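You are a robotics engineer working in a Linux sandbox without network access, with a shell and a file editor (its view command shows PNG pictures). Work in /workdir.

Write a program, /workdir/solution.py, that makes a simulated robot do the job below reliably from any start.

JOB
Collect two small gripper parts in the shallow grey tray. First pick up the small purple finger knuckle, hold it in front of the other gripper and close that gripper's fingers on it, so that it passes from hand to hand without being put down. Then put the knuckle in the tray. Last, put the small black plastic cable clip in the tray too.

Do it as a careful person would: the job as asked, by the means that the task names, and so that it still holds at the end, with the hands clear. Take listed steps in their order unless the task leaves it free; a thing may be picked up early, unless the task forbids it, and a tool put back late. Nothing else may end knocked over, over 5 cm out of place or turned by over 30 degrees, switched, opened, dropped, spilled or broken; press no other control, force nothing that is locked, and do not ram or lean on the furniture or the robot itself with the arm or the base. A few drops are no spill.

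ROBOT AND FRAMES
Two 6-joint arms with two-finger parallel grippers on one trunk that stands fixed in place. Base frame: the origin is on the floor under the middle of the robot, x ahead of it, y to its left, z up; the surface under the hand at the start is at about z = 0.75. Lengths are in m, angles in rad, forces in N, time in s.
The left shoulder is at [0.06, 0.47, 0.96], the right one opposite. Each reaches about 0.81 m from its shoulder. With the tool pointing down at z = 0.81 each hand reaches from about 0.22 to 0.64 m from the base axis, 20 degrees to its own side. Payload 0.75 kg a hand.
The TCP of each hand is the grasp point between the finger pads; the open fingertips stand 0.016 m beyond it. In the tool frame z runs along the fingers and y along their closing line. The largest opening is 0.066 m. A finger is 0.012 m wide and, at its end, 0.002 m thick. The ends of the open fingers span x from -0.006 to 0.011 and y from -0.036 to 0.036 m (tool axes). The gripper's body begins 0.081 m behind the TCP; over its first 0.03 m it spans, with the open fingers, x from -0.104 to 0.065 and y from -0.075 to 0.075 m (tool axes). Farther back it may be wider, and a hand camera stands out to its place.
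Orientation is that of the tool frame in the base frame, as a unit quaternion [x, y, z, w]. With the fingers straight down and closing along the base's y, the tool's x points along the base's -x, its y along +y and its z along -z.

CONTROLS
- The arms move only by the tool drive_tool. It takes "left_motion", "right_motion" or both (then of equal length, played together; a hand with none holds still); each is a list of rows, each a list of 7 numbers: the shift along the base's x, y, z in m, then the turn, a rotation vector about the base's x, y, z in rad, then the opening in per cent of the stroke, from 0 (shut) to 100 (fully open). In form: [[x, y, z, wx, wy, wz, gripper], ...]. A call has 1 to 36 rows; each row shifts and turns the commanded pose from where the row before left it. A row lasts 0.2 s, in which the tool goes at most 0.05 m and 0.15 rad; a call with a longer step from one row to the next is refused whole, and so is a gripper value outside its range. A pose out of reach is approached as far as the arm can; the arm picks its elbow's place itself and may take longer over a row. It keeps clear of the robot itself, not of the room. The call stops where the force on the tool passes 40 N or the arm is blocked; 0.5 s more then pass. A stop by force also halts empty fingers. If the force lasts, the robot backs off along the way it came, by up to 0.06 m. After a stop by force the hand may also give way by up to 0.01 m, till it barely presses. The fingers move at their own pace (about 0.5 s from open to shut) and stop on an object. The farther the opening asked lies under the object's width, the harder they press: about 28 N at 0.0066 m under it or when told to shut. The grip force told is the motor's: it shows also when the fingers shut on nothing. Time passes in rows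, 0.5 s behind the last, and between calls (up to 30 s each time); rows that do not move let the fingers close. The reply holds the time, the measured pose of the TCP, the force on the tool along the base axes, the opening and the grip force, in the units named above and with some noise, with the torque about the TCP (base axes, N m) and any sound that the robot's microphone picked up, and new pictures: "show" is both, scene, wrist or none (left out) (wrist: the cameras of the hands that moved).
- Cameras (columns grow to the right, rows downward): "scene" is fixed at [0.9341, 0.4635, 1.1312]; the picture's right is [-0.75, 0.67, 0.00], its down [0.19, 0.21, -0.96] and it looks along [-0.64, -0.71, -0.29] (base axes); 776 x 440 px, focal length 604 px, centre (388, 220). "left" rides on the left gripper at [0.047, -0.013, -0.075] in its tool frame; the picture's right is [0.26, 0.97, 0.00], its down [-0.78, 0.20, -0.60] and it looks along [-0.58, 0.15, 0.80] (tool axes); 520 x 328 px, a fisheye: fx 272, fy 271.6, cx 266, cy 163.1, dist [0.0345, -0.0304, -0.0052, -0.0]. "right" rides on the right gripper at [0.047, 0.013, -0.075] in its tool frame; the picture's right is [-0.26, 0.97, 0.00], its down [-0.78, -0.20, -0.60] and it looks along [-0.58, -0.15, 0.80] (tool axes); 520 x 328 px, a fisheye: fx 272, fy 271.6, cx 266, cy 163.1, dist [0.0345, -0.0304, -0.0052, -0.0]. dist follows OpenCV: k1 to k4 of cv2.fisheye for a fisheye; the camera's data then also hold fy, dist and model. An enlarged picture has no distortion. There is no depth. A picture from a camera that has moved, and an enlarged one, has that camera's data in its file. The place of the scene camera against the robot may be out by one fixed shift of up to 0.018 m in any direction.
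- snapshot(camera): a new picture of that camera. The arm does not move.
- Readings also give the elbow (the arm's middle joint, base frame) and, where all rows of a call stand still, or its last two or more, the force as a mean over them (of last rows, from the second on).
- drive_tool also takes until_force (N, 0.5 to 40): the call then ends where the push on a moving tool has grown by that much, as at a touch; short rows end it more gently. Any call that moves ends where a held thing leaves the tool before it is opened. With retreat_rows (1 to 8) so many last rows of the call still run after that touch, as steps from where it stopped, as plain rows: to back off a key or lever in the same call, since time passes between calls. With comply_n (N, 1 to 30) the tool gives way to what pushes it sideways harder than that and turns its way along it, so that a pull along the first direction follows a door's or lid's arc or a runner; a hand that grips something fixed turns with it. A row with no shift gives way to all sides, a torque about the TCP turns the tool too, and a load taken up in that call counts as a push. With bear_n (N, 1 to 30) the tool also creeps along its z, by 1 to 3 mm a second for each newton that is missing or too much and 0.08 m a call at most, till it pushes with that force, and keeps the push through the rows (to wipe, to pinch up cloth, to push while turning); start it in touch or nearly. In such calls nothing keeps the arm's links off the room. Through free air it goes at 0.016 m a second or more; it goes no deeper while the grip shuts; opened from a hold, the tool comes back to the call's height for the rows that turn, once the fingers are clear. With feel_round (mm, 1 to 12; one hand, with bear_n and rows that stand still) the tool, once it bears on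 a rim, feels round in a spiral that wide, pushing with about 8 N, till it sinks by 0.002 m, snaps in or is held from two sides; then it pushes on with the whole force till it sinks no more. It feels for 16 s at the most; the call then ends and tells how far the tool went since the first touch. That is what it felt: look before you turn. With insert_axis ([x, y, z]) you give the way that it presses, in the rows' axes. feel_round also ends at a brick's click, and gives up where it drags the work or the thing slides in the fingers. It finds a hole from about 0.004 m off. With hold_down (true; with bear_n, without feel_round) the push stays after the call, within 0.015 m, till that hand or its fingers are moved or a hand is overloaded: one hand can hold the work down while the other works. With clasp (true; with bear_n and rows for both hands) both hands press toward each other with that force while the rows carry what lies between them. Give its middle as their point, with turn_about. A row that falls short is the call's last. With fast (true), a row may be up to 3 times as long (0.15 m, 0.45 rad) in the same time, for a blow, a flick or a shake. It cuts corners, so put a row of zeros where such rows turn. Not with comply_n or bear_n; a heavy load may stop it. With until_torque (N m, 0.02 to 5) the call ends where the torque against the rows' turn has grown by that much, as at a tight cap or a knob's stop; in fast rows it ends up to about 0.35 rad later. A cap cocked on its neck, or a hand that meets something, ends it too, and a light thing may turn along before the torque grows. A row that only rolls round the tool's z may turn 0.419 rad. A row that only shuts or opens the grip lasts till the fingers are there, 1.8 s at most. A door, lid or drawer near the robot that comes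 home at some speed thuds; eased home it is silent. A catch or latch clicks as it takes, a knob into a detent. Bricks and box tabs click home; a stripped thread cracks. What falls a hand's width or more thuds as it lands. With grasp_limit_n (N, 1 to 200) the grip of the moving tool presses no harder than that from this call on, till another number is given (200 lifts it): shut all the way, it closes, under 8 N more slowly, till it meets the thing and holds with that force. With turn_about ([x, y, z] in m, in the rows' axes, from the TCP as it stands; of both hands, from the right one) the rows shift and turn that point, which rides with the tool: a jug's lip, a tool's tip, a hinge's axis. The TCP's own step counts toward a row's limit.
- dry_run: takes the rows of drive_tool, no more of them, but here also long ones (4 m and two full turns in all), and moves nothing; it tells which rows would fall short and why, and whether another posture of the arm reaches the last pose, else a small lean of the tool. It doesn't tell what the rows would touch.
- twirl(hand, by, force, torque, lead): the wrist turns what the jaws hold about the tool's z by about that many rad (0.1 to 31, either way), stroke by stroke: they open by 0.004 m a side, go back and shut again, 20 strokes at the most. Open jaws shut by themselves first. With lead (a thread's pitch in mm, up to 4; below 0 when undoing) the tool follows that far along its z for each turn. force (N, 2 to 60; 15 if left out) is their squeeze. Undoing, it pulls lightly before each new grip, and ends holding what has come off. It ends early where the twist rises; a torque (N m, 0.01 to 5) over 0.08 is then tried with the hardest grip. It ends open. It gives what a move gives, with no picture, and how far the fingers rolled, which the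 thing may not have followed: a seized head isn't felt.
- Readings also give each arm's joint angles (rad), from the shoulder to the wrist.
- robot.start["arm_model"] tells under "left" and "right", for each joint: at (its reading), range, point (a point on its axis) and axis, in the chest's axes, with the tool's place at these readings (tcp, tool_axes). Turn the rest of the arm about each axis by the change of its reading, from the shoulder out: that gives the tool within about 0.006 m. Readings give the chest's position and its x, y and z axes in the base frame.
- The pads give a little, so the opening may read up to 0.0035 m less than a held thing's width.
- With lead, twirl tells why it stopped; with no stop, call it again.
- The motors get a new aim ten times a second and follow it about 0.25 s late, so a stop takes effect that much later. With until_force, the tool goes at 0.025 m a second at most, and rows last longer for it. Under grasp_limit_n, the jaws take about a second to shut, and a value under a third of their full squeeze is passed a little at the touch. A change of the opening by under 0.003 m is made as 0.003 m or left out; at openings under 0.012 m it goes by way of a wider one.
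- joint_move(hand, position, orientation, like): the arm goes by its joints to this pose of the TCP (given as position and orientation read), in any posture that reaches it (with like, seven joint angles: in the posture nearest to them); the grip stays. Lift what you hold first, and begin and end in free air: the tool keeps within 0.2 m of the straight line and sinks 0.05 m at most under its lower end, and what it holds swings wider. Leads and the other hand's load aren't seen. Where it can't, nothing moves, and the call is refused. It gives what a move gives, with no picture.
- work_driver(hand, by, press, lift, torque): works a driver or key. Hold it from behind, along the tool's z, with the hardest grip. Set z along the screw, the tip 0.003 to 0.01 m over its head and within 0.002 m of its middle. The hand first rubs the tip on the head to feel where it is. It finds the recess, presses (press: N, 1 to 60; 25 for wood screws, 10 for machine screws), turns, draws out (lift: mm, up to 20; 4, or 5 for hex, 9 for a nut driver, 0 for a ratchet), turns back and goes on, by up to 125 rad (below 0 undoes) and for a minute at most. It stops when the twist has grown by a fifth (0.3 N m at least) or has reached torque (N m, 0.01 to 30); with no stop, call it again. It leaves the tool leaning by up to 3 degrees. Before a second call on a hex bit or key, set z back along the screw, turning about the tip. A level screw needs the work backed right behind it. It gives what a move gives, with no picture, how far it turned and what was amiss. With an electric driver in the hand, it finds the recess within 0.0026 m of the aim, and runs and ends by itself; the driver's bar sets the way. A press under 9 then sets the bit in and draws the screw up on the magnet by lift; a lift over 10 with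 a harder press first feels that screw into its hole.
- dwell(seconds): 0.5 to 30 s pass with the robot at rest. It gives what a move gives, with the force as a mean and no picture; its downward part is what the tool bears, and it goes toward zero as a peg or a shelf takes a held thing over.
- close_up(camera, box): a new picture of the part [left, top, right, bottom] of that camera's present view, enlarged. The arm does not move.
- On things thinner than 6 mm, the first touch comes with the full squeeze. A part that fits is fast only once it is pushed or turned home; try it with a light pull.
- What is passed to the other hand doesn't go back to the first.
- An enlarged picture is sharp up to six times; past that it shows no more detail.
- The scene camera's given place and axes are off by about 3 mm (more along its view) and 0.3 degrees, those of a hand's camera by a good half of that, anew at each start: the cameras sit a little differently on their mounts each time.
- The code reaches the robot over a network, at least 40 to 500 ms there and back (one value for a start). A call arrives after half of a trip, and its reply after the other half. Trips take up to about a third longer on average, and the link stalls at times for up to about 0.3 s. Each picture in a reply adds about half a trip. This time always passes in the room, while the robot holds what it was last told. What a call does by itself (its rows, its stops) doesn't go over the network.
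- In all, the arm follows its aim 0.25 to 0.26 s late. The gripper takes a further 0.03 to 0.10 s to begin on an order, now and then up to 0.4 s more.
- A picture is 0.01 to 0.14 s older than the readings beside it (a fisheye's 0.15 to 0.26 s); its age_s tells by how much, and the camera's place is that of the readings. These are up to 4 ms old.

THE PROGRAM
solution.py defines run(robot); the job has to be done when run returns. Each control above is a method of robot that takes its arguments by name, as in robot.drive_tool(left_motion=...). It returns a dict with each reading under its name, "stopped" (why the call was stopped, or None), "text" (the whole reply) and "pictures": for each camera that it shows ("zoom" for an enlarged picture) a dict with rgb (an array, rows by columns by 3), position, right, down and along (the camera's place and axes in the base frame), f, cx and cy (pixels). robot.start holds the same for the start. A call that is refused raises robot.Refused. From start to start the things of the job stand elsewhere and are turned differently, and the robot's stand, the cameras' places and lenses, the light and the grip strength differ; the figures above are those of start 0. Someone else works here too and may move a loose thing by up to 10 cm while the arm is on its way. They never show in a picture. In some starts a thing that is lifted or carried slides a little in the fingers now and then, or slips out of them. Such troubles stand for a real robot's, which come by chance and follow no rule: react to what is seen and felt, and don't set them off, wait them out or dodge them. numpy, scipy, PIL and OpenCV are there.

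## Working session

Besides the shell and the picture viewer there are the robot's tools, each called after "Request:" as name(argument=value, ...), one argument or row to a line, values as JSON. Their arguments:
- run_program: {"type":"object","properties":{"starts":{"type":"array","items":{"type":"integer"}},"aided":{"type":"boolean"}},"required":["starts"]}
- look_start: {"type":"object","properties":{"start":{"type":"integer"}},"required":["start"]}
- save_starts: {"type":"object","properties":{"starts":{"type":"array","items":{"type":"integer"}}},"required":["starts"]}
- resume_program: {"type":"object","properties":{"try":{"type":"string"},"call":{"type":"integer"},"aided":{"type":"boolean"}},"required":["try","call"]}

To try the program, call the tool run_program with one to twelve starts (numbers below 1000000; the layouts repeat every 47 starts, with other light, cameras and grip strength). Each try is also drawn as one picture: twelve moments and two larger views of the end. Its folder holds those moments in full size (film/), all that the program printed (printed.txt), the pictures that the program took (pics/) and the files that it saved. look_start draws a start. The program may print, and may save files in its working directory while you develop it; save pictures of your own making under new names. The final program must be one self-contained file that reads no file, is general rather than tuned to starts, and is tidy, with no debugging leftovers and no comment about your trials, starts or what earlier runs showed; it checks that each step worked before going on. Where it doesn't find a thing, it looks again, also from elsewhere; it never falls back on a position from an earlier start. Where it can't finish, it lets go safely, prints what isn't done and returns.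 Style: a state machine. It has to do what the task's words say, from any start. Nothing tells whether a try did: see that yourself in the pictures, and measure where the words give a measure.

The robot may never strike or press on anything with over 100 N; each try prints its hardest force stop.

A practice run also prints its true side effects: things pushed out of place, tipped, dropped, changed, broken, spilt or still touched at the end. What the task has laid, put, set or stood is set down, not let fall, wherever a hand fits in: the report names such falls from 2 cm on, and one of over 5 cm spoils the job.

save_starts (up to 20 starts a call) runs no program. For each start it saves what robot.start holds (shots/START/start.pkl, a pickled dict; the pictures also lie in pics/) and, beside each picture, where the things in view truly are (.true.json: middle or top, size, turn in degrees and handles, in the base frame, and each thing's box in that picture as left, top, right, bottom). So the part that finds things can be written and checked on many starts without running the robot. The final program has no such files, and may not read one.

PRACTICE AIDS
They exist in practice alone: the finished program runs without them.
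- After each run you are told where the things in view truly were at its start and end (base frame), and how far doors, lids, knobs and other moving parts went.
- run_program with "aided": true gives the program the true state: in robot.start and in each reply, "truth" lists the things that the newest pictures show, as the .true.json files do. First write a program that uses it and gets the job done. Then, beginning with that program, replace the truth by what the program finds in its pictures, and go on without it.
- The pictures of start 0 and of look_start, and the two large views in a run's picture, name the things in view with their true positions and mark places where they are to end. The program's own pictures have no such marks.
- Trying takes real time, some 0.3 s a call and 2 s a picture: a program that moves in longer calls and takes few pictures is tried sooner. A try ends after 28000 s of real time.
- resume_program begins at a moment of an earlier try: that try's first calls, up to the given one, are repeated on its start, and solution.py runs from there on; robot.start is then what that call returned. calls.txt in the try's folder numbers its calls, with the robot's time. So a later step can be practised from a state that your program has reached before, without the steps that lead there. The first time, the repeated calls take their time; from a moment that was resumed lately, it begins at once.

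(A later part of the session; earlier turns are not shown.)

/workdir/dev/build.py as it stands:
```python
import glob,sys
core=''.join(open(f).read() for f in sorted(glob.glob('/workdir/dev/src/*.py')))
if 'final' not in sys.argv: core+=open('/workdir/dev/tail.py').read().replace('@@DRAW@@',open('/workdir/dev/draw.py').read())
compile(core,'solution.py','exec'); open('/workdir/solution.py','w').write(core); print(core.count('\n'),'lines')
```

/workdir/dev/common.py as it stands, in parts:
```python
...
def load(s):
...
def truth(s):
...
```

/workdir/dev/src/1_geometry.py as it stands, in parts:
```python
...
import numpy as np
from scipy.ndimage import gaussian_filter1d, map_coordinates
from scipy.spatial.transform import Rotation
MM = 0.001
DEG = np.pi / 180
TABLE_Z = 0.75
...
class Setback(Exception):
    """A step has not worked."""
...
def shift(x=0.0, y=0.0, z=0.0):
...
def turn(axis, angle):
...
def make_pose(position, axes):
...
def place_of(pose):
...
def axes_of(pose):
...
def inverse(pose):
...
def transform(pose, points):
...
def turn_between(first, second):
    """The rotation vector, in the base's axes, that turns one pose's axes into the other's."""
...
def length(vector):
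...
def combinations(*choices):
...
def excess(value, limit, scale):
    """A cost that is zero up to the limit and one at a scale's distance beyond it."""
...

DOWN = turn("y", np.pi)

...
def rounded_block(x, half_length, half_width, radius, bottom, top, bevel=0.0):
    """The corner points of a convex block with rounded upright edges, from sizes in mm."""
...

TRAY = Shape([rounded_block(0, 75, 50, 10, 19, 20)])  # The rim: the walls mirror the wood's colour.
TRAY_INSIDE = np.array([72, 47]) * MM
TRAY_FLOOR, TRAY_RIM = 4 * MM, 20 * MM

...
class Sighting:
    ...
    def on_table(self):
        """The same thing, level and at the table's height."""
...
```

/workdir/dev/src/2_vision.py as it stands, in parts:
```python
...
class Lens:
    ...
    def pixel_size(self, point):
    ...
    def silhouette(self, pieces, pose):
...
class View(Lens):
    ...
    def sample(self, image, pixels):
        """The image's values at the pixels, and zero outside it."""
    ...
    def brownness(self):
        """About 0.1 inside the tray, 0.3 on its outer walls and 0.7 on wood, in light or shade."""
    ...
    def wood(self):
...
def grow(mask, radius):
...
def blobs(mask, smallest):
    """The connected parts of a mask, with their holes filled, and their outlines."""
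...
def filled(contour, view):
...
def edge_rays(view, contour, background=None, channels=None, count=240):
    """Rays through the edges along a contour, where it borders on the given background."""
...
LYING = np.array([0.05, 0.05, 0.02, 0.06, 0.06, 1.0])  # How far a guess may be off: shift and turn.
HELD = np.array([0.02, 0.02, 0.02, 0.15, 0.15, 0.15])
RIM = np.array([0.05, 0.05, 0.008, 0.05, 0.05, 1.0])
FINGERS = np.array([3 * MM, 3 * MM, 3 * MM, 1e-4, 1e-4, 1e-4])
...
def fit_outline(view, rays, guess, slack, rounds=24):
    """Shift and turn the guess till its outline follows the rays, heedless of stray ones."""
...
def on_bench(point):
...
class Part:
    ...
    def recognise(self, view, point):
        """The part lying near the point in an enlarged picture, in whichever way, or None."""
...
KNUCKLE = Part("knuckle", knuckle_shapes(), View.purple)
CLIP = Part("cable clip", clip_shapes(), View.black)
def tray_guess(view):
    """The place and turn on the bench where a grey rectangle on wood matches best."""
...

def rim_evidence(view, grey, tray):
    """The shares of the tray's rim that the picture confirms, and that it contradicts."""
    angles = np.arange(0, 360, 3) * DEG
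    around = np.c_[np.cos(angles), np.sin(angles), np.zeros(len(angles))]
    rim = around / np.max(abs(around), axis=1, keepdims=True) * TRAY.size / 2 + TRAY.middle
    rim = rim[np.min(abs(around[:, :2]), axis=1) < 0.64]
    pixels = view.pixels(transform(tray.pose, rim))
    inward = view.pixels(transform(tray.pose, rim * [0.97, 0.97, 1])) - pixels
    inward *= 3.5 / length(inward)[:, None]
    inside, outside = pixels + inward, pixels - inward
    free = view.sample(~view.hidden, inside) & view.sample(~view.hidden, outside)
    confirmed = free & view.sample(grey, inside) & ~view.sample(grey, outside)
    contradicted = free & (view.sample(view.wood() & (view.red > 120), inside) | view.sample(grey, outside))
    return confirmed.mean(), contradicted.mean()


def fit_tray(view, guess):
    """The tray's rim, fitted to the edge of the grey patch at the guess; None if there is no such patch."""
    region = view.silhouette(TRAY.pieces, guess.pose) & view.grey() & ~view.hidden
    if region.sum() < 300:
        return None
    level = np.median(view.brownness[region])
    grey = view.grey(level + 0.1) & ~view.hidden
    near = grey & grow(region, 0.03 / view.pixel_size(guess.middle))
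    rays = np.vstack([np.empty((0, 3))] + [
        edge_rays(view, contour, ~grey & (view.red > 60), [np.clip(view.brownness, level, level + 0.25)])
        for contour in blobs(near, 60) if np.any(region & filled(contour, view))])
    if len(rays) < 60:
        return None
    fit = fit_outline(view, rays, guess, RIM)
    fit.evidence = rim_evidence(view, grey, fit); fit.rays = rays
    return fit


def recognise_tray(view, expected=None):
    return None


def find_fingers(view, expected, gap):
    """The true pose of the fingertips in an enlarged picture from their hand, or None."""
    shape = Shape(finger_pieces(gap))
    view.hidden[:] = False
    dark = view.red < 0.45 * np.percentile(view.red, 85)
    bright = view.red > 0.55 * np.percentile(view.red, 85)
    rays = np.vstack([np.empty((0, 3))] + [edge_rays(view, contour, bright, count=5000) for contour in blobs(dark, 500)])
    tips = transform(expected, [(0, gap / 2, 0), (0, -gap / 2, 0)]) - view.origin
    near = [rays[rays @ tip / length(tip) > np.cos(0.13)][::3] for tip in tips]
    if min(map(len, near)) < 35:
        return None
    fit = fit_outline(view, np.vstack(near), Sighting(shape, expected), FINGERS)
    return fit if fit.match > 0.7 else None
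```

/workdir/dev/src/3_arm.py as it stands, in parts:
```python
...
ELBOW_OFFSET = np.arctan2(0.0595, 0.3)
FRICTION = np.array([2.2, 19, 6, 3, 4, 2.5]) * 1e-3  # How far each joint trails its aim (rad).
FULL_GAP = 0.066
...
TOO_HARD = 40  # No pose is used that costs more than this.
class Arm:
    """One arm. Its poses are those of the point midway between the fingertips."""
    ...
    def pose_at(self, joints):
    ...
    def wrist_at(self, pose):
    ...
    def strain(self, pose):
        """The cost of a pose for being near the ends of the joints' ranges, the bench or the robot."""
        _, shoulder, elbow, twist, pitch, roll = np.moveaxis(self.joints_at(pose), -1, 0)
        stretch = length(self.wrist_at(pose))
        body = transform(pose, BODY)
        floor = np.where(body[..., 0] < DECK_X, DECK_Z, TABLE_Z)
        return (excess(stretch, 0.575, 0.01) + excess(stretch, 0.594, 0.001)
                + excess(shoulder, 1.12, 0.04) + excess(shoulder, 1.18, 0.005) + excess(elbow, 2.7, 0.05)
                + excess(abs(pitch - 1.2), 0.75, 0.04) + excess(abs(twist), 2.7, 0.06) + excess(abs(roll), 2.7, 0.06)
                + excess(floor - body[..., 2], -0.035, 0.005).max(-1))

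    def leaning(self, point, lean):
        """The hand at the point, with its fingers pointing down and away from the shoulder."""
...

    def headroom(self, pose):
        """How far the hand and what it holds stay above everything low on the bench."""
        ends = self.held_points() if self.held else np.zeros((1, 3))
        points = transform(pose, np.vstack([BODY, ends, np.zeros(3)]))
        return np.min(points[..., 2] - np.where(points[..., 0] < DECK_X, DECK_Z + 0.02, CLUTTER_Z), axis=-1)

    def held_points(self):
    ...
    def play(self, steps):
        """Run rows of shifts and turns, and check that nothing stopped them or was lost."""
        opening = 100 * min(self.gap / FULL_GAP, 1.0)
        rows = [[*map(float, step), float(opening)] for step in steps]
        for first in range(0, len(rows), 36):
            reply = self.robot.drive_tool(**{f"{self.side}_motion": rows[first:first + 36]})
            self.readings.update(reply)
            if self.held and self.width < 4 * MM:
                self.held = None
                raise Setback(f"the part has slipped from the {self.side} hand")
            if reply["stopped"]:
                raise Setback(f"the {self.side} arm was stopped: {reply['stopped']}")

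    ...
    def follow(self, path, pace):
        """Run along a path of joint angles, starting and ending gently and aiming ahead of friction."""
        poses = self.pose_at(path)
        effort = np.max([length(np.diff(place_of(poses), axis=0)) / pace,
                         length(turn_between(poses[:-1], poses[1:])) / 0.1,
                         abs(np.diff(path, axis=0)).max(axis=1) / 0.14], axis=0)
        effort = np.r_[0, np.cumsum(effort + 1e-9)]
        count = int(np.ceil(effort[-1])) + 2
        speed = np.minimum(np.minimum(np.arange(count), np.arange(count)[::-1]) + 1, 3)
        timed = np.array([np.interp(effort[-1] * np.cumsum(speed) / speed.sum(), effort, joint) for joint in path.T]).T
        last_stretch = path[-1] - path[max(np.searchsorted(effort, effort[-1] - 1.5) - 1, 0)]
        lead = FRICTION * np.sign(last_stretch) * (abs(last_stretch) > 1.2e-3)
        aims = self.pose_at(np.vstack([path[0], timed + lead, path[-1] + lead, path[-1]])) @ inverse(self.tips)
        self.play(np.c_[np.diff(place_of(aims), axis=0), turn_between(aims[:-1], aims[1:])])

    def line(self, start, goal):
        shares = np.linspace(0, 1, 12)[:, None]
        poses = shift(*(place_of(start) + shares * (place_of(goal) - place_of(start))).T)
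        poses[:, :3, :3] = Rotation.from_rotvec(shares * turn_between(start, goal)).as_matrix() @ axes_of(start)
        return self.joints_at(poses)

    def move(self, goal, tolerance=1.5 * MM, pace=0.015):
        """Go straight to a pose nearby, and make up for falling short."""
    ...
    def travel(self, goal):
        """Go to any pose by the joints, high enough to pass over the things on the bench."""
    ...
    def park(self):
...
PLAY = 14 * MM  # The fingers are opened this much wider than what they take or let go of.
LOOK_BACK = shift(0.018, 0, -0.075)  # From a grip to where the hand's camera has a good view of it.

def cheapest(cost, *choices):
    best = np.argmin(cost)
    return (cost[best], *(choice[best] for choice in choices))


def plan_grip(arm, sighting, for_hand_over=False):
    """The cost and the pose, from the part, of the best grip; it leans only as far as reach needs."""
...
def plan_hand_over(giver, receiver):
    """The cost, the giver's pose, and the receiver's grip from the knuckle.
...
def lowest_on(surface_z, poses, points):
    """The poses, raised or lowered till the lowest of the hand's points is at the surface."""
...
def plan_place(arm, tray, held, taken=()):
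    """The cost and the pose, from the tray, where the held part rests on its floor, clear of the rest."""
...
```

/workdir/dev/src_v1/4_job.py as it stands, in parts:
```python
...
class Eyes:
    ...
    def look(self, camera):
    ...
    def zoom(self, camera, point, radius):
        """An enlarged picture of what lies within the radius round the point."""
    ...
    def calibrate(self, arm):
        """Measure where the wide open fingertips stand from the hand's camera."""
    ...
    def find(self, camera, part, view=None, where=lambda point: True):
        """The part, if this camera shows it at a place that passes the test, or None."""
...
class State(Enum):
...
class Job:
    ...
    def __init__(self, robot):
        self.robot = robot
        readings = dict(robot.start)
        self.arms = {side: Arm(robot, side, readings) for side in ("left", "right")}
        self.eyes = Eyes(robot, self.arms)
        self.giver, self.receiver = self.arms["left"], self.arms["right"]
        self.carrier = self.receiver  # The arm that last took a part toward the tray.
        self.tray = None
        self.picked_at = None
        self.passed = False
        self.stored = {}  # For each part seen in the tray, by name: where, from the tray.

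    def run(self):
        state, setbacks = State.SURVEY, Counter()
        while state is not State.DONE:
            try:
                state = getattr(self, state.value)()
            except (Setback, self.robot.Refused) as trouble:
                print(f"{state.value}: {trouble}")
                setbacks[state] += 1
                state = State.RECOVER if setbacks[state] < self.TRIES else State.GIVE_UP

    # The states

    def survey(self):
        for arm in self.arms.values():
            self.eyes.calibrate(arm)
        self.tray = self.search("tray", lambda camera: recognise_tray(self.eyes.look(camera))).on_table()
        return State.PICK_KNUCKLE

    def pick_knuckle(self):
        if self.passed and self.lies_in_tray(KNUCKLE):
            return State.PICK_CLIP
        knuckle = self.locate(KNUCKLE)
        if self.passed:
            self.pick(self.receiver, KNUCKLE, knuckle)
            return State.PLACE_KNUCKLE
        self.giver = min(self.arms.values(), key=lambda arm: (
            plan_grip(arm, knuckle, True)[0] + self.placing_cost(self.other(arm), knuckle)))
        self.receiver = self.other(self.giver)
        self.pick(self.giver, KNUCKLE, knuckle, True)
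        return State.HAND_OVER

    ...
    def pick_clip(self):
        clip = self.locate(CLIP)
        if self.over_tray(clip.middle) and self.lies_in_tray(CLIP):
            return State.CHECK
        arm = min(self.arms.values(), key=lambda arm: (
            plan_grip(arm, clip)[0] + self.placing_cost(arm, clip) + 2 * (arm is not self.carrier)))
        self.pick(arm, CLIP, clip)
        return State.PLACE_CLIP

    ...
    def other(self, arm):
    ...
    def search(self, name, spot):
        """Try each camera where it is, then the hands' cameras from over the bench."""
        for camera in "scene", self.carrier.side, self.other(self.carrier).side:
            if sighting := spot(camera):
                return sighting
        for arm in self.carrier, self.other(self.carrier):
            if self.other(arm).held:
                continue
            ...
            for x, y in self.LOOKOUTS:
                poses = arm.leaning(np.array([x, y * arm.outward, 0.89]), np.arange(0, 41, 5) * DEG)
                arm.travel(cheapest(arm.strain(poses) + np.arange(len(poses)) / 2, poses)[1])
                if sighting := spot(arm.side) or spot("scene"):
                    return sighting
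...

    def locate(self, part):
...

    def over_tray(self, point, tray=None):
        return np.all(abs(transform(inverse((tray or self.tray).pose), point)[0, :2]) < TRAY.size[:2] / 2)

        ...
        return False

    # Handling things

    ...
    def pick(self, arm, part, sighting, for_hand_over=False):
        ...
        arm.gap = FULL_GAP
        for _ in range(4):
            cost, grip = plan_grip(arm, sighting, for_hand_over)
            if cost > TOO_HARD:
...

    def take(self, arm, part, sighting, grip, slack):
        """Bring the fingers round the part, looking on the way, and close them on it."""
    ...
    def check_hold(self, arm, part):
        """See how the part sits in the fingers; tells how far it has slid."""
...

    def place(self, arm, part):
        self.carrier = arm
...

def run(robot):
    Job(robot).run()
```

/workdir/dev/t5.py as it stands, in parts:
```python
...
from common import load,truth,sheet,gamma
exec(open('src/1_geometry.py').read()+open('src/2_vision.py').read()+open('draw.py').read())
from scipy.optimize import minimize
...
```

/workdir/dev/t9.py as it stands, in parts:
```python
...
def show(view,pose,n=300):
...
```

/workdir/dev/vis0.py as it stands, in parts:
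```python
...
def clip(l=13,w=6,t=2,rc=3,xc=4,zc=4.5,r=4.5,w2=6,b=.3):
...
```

```bash
cd /workdir/dev && python - <<'EOF'
def edit(p,*pairs):
    s=open(p).read()
    for a,b in pairs:
        if isinstance(a,tuple):
            i=s.index(a[0]); j=s.index(a[1],i); s=s[:i]+b+s[j:]
        else:
            assert s.count(a)==1,(p,a,s.count(a)); s=s.replace(a,b)
    open(p,'w').write(s)
open('ed.py','w').write('''def edit(p,*pairs):
    s=open(p).read()
    for a,b in pairs:
        if isinstance(a,tuple):
            i=s.index(a[0]); j=s.index(a[1],i); s=s[:i]+b+s[j:]
        else:
            assert s.count(a)==1,(p,a,s.count(a)); s=s.replace(a,b)
    open(p,'w').write(s)
''')
edit('src/1_geometry.py',("rounded_block(0, 75, 50, 10, 19, 20)])  # The rim: the walls mirror the wood's colour.","rounded_block(0, 74.3, 49.3, 9.5, 19, 20)])  # The rim alone: the walls look like wood."),
 ("TRAY_FLOOR, TRAY_RIM = 4 * MM, 20 * MM","TRAY_FLOOR, TRAY_RIM = 4.5 * MM, 20 * MM"))
edit('src/2_vision.py',(('def rim_evidence','def find_fingers'),'''def rim_evidence(view, grey, tray):
    """The share of the rim that the picture confirms, less twice the share that it contradicts."""
    angles = np.arange(0, 360, 3) * DEG
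    around = np.c_[np.cos(angles), np.sin(angles), np.zeros(len(angles))]
    around = around[np.min(abs(around[:, :2]), axis=1) < 0.64]
    rim = around / np.max(abs(around), axis=1, keepdims=True) * TRAY.size / 2 + TRAY.middle
    pixels = view.pixels(transform(tray.pose, rim))
    inward = view.pixels(transform(tray.pose, rim * [0.97, 0.97, 1])) - pixels
    inward *= 3.5 / np.maximum(length(inward), 1e-9)[:, None]
    inside, outside = pixels + inward, pixels - inward
    free = view.sample(~view.hidden, inside) & view.sample(~view.hidden, outside)
    confirmed = view.sample(grey, inside) & ~view.sample(grey, outside)
    contradicted = view.sample(view.wood() & (view.red > 120), inside) | view.sample(grey, outside)
    return np.mean(free & confirmed) - 2 * np.mean(free & contradicted)


def fit_tray(view, guess):
    """The tray's rim, fitted to the edge of the grey patch at the guess; None without such a patch."""
    patch = view.silhouette(TRAY.pieces, guess.pose) & view.grey() & ~view.hidden
    if patch.sum() < 300:
        return None
    level = np.median(view.brownness[patch])
    grey = view.grey(level + 0.1) & ~view.hidden
    near = grey & grow(patch, 0.03 / view.pixel_size(guess.middle))
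    rays = np.vstack([np.empty((0, 3))] + [
        edge_rays(view, contour, ~grey & (view.red > 60), [np.clip(view.brownness, level, level + 0.25)])
        for contour in blobs(near, 60) if np.any(patch & filled(contour, view))])
    if len(rays) < 60:
        return None
    fit = fit_outline(view, rays, guess, STANDING)
    return replace(fit, match=rim_evidence(view, grey, fit))


def recognise_tray(view, expected=None):
    """The tray in a whole picture, or None. Where it is expected, less of it needs to show."""
    fits = []
    for guess in filter(None, (expected, tray_guess(view))):
        fit = fit_tray(view, guess)
        if not fit or not on_bench(fit.middle) or abs(fit.pose[2, 3] - TABLE_Z) > 0.035:
            continue
        unmoved = expected is not None and length(fit.middle - expected.middle) < 0.035
        if expected is not None and fit.pose[:3, 0] @ expected.pose[:3, 0] < 0:
            fit.pose = fit.pose @ turn("z", np.pi)
        if fit.match > (0.24 if unmoved else 0.6):
            fits.append(fit)
    return max(fits, key=lambda fit: fit.match, default=None)


'''),("RIM = np.array([0.05","STANDING = np.array([0.05"))
edit('src/3_arm.py',
("FRICTION = np.array([2.2, 19, 6, 3, 4, 2.5]) * 1e-3  # How far each joint trails its aim (rad).",
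 "FRICTION = np.array([2.2, 0, 6, 3, 4, 2.5]) * 1e-3  # How far each joint trails its aim (rad),\nFRICTION_BY_REACH = np.array([0, 0.047, 0, 0, 0, 0])  # and how much farther per metre of reach."),
("excess(stretch, 0.575, 0.01) + excess(stretch, 0.594, 0.001)","excess(stretch, 0.56, 0.012) + excess(stretch, 0.583, 0.001)"),
('''    def headroom(self, pose):''','''    def pointing_at(self, point, distance):
        """The most upright easy pose in which the fingers point at the point from the distance."""
        leans = np.arange(0, 46, 5) * DEG
        poses = self.leaning(point, leans) @ shift(z=-distance)
        return cheapest(self.strain(poses) + leans / (10 * DEG), poses)[1]

    def is_near(self, pose, distance, angle):
        return (length(place_of(pose) - place_of(self.pose)) < distance
                and length(turn_between(self.pose, pose)) < angle)

    def headroom(self, pose):'''),
('''        rows = [[*map(float, step), float(opening)] for step in steps]
''','''        parts = 1 + np.maximum(length(steps[:, :3]) / 0.048, length(steps[:, 3:]) / 0.145).astype(int)
        rows = [[*map(float, step), float(opening)] for step in np.repeat(steps / parts[:, None], parts, 0)]
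'''),
(('        timed = np.array(','    def line('),'''        timed = interp1d(effort, path, axis=0)(effort[-1] * (np.cumsum(speed) / speed.sum()))
        padded = np.vstack([path[0], path[0], timed, path[-1]])
        heading = padded[3:] - padded[:-3]
        reach = length(self.wrist_at(self.pose_at(timed))[:, :2])
        lead = (FRICTION + np.outer(reach, FRICTION_BY_REACH)) * np.sign(heading) * (abs(heading) > 1.2e-3)
        aims = self.pose_at(np.vstack([path[0], timed + lead, path[-1] + lead[-1], path[-1]])) @ inverse(self.tips)
        self.play(np.c_[np.diff(place_of(aims), axis=0), turn_between(aims[:-1], aims[1:])])

'''),
('''def cheapest(cost, *choices):
    best = np.argmin(cost)
    return (cost[best], *(choice[best] for choice in choices))


''',''))
edit('src/1_geometry.py',('''DOWN = turn("y", np.pi)''','''def cheapest(cost, *choices):
    best = np.argmin(cost)
    return (cost[best], *(choice[best] for choice in choices))


DOWN = turn("y", np.pi)'''),("from scipy.ndimage","from scipy.interpolate import interp1d\nfrom scipy.ndimage"))
edit('src/4_job.py',
("        self.picked_at = None\n",""),
("        self.passed = False\n","        self.passed = False\n        self.setbacks = Counter()\n"),
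(('        state, setbacks = State','    # The states'),'''        state = State.SURVEY
        while state is not State.DONE:
            try:
                state = getattr(self, state.value)()
            except (Setback, self.robot.Refused) as trouble:
                print(f"{state.value}: {trouble}")
                self.setbacks[state] += 1
                state = State.RECOVER if self.setbacks[state] < self.TRIES else State.GIVE_UP

'''),
('''        self.tray = self.search("tray", lambda camera: recognise_tray(self.eyes.look(camera))).on_table()
''','''        self.locate_tray()
'''),
('''        if self.passed and self.lies_in_tray(KNUCKLE):
            return State.PICK_CLIP
        knuckle = self.locate(KNUCKLE)
        if self.passed:
''','''        knuckle = self.locate(KNUCKLE)
        if self.passed:
            if self.near_tray(knuckle) and self.lies_in_tray(KNUCKLE):
                return State.PICK_CLIP
'''),
("if self.over_tray(clip.middle) and self.lies_in_tray(CLIP):","if self.near_tray(clip) and self.lies_in_tray(CLIP):"),
(('                poses = arm.leaning(np.array([x, y * arm.outward, 0.89])','                if sighting := spot(arm.side)'),'''                arm.travel(arm.pointing_at(np.array([x, y * arm.outward, TABLE_Z]), 0.14))
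'''),
(('    def over_tray','    # Handling things'),'''    def locate_tray(self):
        self.tray = self.search("tray", lambda camera: recognise_tray(self.eyes.look(camera), self.tray)).on_table()

    def near_tray(self, sighting):
        return np.all(abs(transform(inverse(self.tray.pose), sighting.middle)[0, :2]) < TRAY_INSIDE + 0.025)

    def go_over_tray(self, arm):
        """Bring the hand's camera where it shows the tray; after a setback, from another distance."""
        self.other(arm).park()
        pose = arm.pointing_at(self.tray.middle, 0.1 + 0.03 * (self.setbacks.total() % 3))
        if not arm.is_near(pose, 0.015, 0.2):
            arm.travel(pose)

    def lies_in_tray(self, part):
        """Whether one picture shows the tray with the part in it."""
        self.stored.pop(part.name, None)
        self.go_over_tray(self.carrier)
        for camera in self.carrier.side, "scene":
            view = self.eyes.look(camera)
            tray = recognise_tray(view, self.tray)
            if not tray:
                continue
            self.tray = tray.on_table()
            if sighting := self.eyes.find(camera, part, view, lambda point: length(point - tray.middle) < 0.11):
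                spot = transform(inverse(tray.pose), sighting.middle)[0]
                if np.all(abs(spot[:2]) < TRAY_INSIDE):
                    self.stored[part.name] = spot
                    return True
        return False

'''),
(('        for _ in range(4):\n            cost, grip = plan_grip','    def take('),'''        for looks in range(4):
            cost, grip = plan_grip(arm, sighting, for_hand_over)
            lookout = sighting.pose @ grip @ LOOK_BACK
            if looks and cost > TOO_HARD:
                raise Setback(f"the {part.name} is out of the {arm.side} arm's reach")
            if looks and arm.is_near(lookout, 0.04, 0.5):
                break
            arm.travel(lookout)
            self.eyes.calibrate(arm)
            sighting = (part.recognise(self.eyes.zoom(arm.side, sighting.middle, 0.045), sighting.middle)
                        or self.eyes.find(arm.side, part))
            if not sighting:
                raise Setback(f"the {part.name} is not where it was seen")
        else:
            raise Setback(f"the {part.name} does not keep its place")
        self.take(arm, part, sighting, grip, LYING)
        self.carrier = arm
        arm.move(shift(z=0.04) @ arm.pose, 0.02, 0.01)

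'''),
(('    def place(self','def run(robot)'),'''    def follow_tray(self, arm, expected):
        """The tray as the hand's camera shows it; if it is not as expected, it is looked for anew."""
        tray = recognise_tray(self.eyes.look(arm.side), expected)
        if not tray or length(tray.middle - expected.middle) > 0.035:
            self.locate_tray()
            raise Setback("the tray is not where it was seen")
        self.tray = tray.on_table()
        return tray

    def place(self, arm, part):
        """Bring the part down into the tray, looking on the way, let go and see that it lies there."""
        self.carrier = arm
        self.go_over_tray(arm)
        self.check_hold(arm, part)
        tray = self.follow_tray(arm, self.tray)
        cost, pose = plan_place(arm, tray, arm.held, self.stored.values())
        if cost > TOO_HARD:
            raise Setback(f"the tray is out of the {arm.side} arm's reach")
        goal = tray.pose @ pose
        for _ in range(3):
            arm.move(shift(z=0.035) @ goal, 4 * MM)
            tray = self.follow_tray(arm, tray)
            before, goal = goal, make_pose(place_of(tray.pose @ pose), axes_of(goal))
            if length(place_of(goal) - place_of(before)) < 0.012:
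                break
        self.set_down(arm, goal)
        if not self.lies_in_tray(part):
            raise Setback(f"the {part.name} is not seen in the tray")

    def set_down(self, arm, pose):
        arm.move(pose, 2 * MM, 0.008)
        width, arm.held = arm.width, None
        arm.grip(width + PLAY)
        arm.move(shift(z=0.04) @ arm.pose, 0.02, 0.01)
        arm.grip(FULL_GAP)

    def put_back(self, arm):
        """Set what the hand holds down on a bare spot of the bench."""
        self.other(arm).park()
        view = self.eyes.look("scene")
        spots = np.c_[(*combinations(np.arange(0.34, 0.5, 0.02), np.arange(-0.3, 0.31, 0.02), [TABLE_Z]),)]
        cluttered = ~view.sample(~grow(~view.wood(), 25), view.pixels(spots))
        poses = lowest_on(TABLE_Z + MM, arm.leaning(spots, 15 * DEG), np.vstack([arm.held_points(), np.zeros(3)]))
        pose = cheapest(arm.strain(poses) + 30 * cluttered + length(spots - place_of(arm.pose)) / 0.1, poses)[1]
        arm.travel(shift(z=0.04) @ pose)
        self.set_down(arm, pose)


'''))
EOF
python -c "import sys;print(sys.version)"; cat t7.py
```

```text
3.13.15 (main, Aug  5 2026, 12:25:43) [GCC 15.3.0]
import time,sys,pickle,glob
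from common import load,truth,sheet,gamma
exec(''.join(open(f).read() for f in sorted(glob.glob('src/*.py'))))
np.set_printoptions(precision=2,suppress=True,linewidth=200)
def S(sh,t): return Sighting(sh,shift(*t['centre'][:2],.75)@turn('z',t['yaw']*DEG))
tilt=lambda T:np.degrees(np.arccos(-T[2,2]))
for s in range(47):
    d=load(s);T=truth(s); A={h:Arm(None,h,d) for h in('left','right')}
    k=S(KNUCKLE.shapes[0],T['small purple finger knuckle']); c=S(CLIP.shapes[0],T['black cable clip']); tr=S(TRAY,T['parts tray'])
    t0=time.time(); g,r=A['left'],A['right']
    c1,grip=plan_grip(g,k,True); g.held=replace(k,pose=inverse(grip)); t1=time.time()
    c2,P,grip2=plan_hand_over(g,r); t2=time.time(); R=P@g.held.pose@grip2; r.held=replace(k,pose=inverse(grip2))
    c3,pl=plan_place(r,tr,r.held); t3=time.time(); spot=transform(pl,r.held.middle)[0]
    c4,gc=plan_grip(r,c); r.held=replace(c,pose=inverse(gc)); c5,pc=plan_place(r,tr,r.held,[spot])
    print(s,'pick %.1f %2.0f'%(c1,tilt(grip)),'ho %.1f'%c2,place_of(P),'%3.0f %3.0f'%(tilt(P),tilt(R)),g.joints_at(P)[3:],r.joints_at(R)[3:],'pl %.1f %2.0f'%(c3,tilt(pl)),'clip %.1f %2.0f'%(c4,tilt(gc)),'pl %.1f %2.0f'%(c5,tilt(pc)),'%.0f'%(1000*length(transform(pc,r.held.middle)[0]-spot)))
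print(t1-t0,t2-t1,t3-t2)
```

```bash
cd /workdir/dev && cat > t7.py <<'EOF'
import time,sys,pickle,glob
from common import load,truth,sheet,gamma
exec(''.join(open(f).read() for f in sorted(glob.glob('src/*.py'))))
np.set_printoptions(precision=2,suppress=True,linewidth=200)
def S(sh,t): return Sighting(sh,shift(*t['centre'][:2],.75)@turn('z',t['yaw']*DEG))
tilt=lambda T:np.degrees(np.arccos(-T[2,2]))
for s in range(47):
    d=load(s);T=truth(s); A={h:Arm(None,h,d) for h in('left','right')}; O=lambda a:A['left' if a.side=='right' else 'right']
    k=S(KNUCKLE.shapes[0],T['small purple finger knuckle']); c=S(CLIP.shapes[0],T['black cable clip']); tr=S(TRAY,T['parts tray'])
    pc=lambda a,x:plan_place(a,tr,replace(x,pose=inverse(DOWN)))[0]
    g=min(A.values(),key=lambda a:plan_grip(a,k,True)[0]+pc(O(a),k)); r=O(g)
    c1,grip=plan_grip(g,k,True); g.held=replace(k,pose=inverse(grip))
    c2,P,grip2=plan_hand_over(g,r); R=P@g.held.pose@grip2; r.held=replace(k,pose=inverse(grip2))
    c3,pl=plan_place(r,tr,r.held); spot=transform(pl,r.held.middle)[0]; look=r.pointing_at(tr.middle,.1)
    a=min(A.values(),key=lambda a:plan_grip(a,c)[0]+pc(a,c)+2*(a is not r))
    c4,gc=plan_grip(a,c); a.held=replace(c,pose=inverse(gc)); c5,pcl=plan_place(a,tr,a.held,[spot])
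    st=lambda a,P:length(a.wrist_at(P))*1000
    if max(c1,c2,c3,c4,c5)>7 or g.side!='left' or a is not r: print(s,g.side[0],a.side[0],'pick %.1f %2.0f %.0f'%(c1,tilt(grip),st(g,k.pose@grip)),'ho %.1f %.0f %.0f'%(c2,st(g,P),st(r,R)),'pl %.1f %2.0f %.0f'%(c3,tilt(pl),st(r,tr.pose@pl)),'look %.0f %.0f'%(tilt(look),st(r,look)),'clip %.1f %2.0f %.0f'%(c4,tilt(gc),st(a,c.pose@gc)),'pl %.1f %2.0f %.0f'%(c5,tilt(pcl),st(a,tr.pose@pcl)),'%.0f'%(1000*length(transform(pcl,a.held.middle)[0]-spot)))
EOF
python t7.py; python build.py
```

```text
0 l r pick 0.3  5 563 ho 2.8 459 469 pl 4.0 25 568 look 25 548 clip 0.2  0 537 pl 9.2 35 579 45
1 l r pick 0.1  0 465 ho 3.3 460 469 pl 3.8 25 563 look 25 547 clip 0.1  0 446 pl 9.9 35 578 45
9 r l pick 16.6 25 583 ho 1.0 537 466 pl 1.2 25 558 look 15 550 clip 0.1  5 502 pl 0.6 10 559 61
10 l r pick 0.6  4 559 ho 3.3 448 469 pl 3.7 25 565 look 25 546 clip 3.9  8 555 pl 8.5 35 574 45
11 l r pick 0.1  0 508 ho 2.3 463 465 pl 5.4 30 565 look 30 553 clip 0.3  0 376 pl 16.4 40 578 31
13 l r pick 9.4 22 576 ho 2.6 415 493 pl 4.4 30 564 look 25 557 clip 0.1  0 387 pl 9.5 35 571 54
14 l r pick 0.4  0 552 ho 3.3 460 469 pl 5.6 35 571 look 30 552 clip 0.1  0 458 pl 7.0 35 566 56
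19 l r pick 2.0 25 561 ho 2.9 480 460 pl 8.2 35 575 look 30 558 clip 0.2  0 531 pl 20.8 45 580 56
21 l r pick 1.3 20 556 ho 2.0 469 466 pl 3.7 30 559 look 25 548 clip 0.0  0 473 pl 8.2 30 573 56
22 l r pick 9.1 41 569 ho 2.4 430 475 pl 1.2 20 558 look 15 558 clip 0.4  0 504 pl 0.7 15 565 56
23 l r pick 0.0  0 498 ho 3.3 460 469 pl 3.7 30 557 look 25 547 clip 0.1  0 531 pl 8.1 30 573 56
26 l r pick 0.1  0 415 ho 2.3 463 465 pl 6.1 30 557 look 30 545 clip 0.2  0 480 pl 12.2 40 578 38
34 r l pick 3.4 21 563 ho 2.0 501 466 pl 1.7 20 560 look 10 561 clip 0.1  0 520 pl 0.1  5 551 76
39 l r pick 0.3  0 558 ho 3.3 460 469 pl 4.7 30 559 look 25 560 clip 0.3  0 462 pl 12.0 20 571 36
41 l r pick 0.3  0 524 ho 3.3 460 469 pl 4.3 30 565 look 25 558 clip 0.3  0 548 pl 8.1 35 573 56
42 r r pick 0.1  0 500 ho 3.3 460 469 pl 5.1 30 569 look 25 565 clip 0.1  0 453 pl 12.4 40 580 56
43 l r pick 8.9 28 573 ho 2.7 412 475 pl 2.9 30 561 look 20 549 clip 3.7 30 564 pl 4.9 10 568 68
46 l r pick 0.2  0 459 ho 3.3 460 469 pl 3.8 30 567 look 25 555 clip 0.4 10 508 pl 8.5 30 573 50
1279 lines
```

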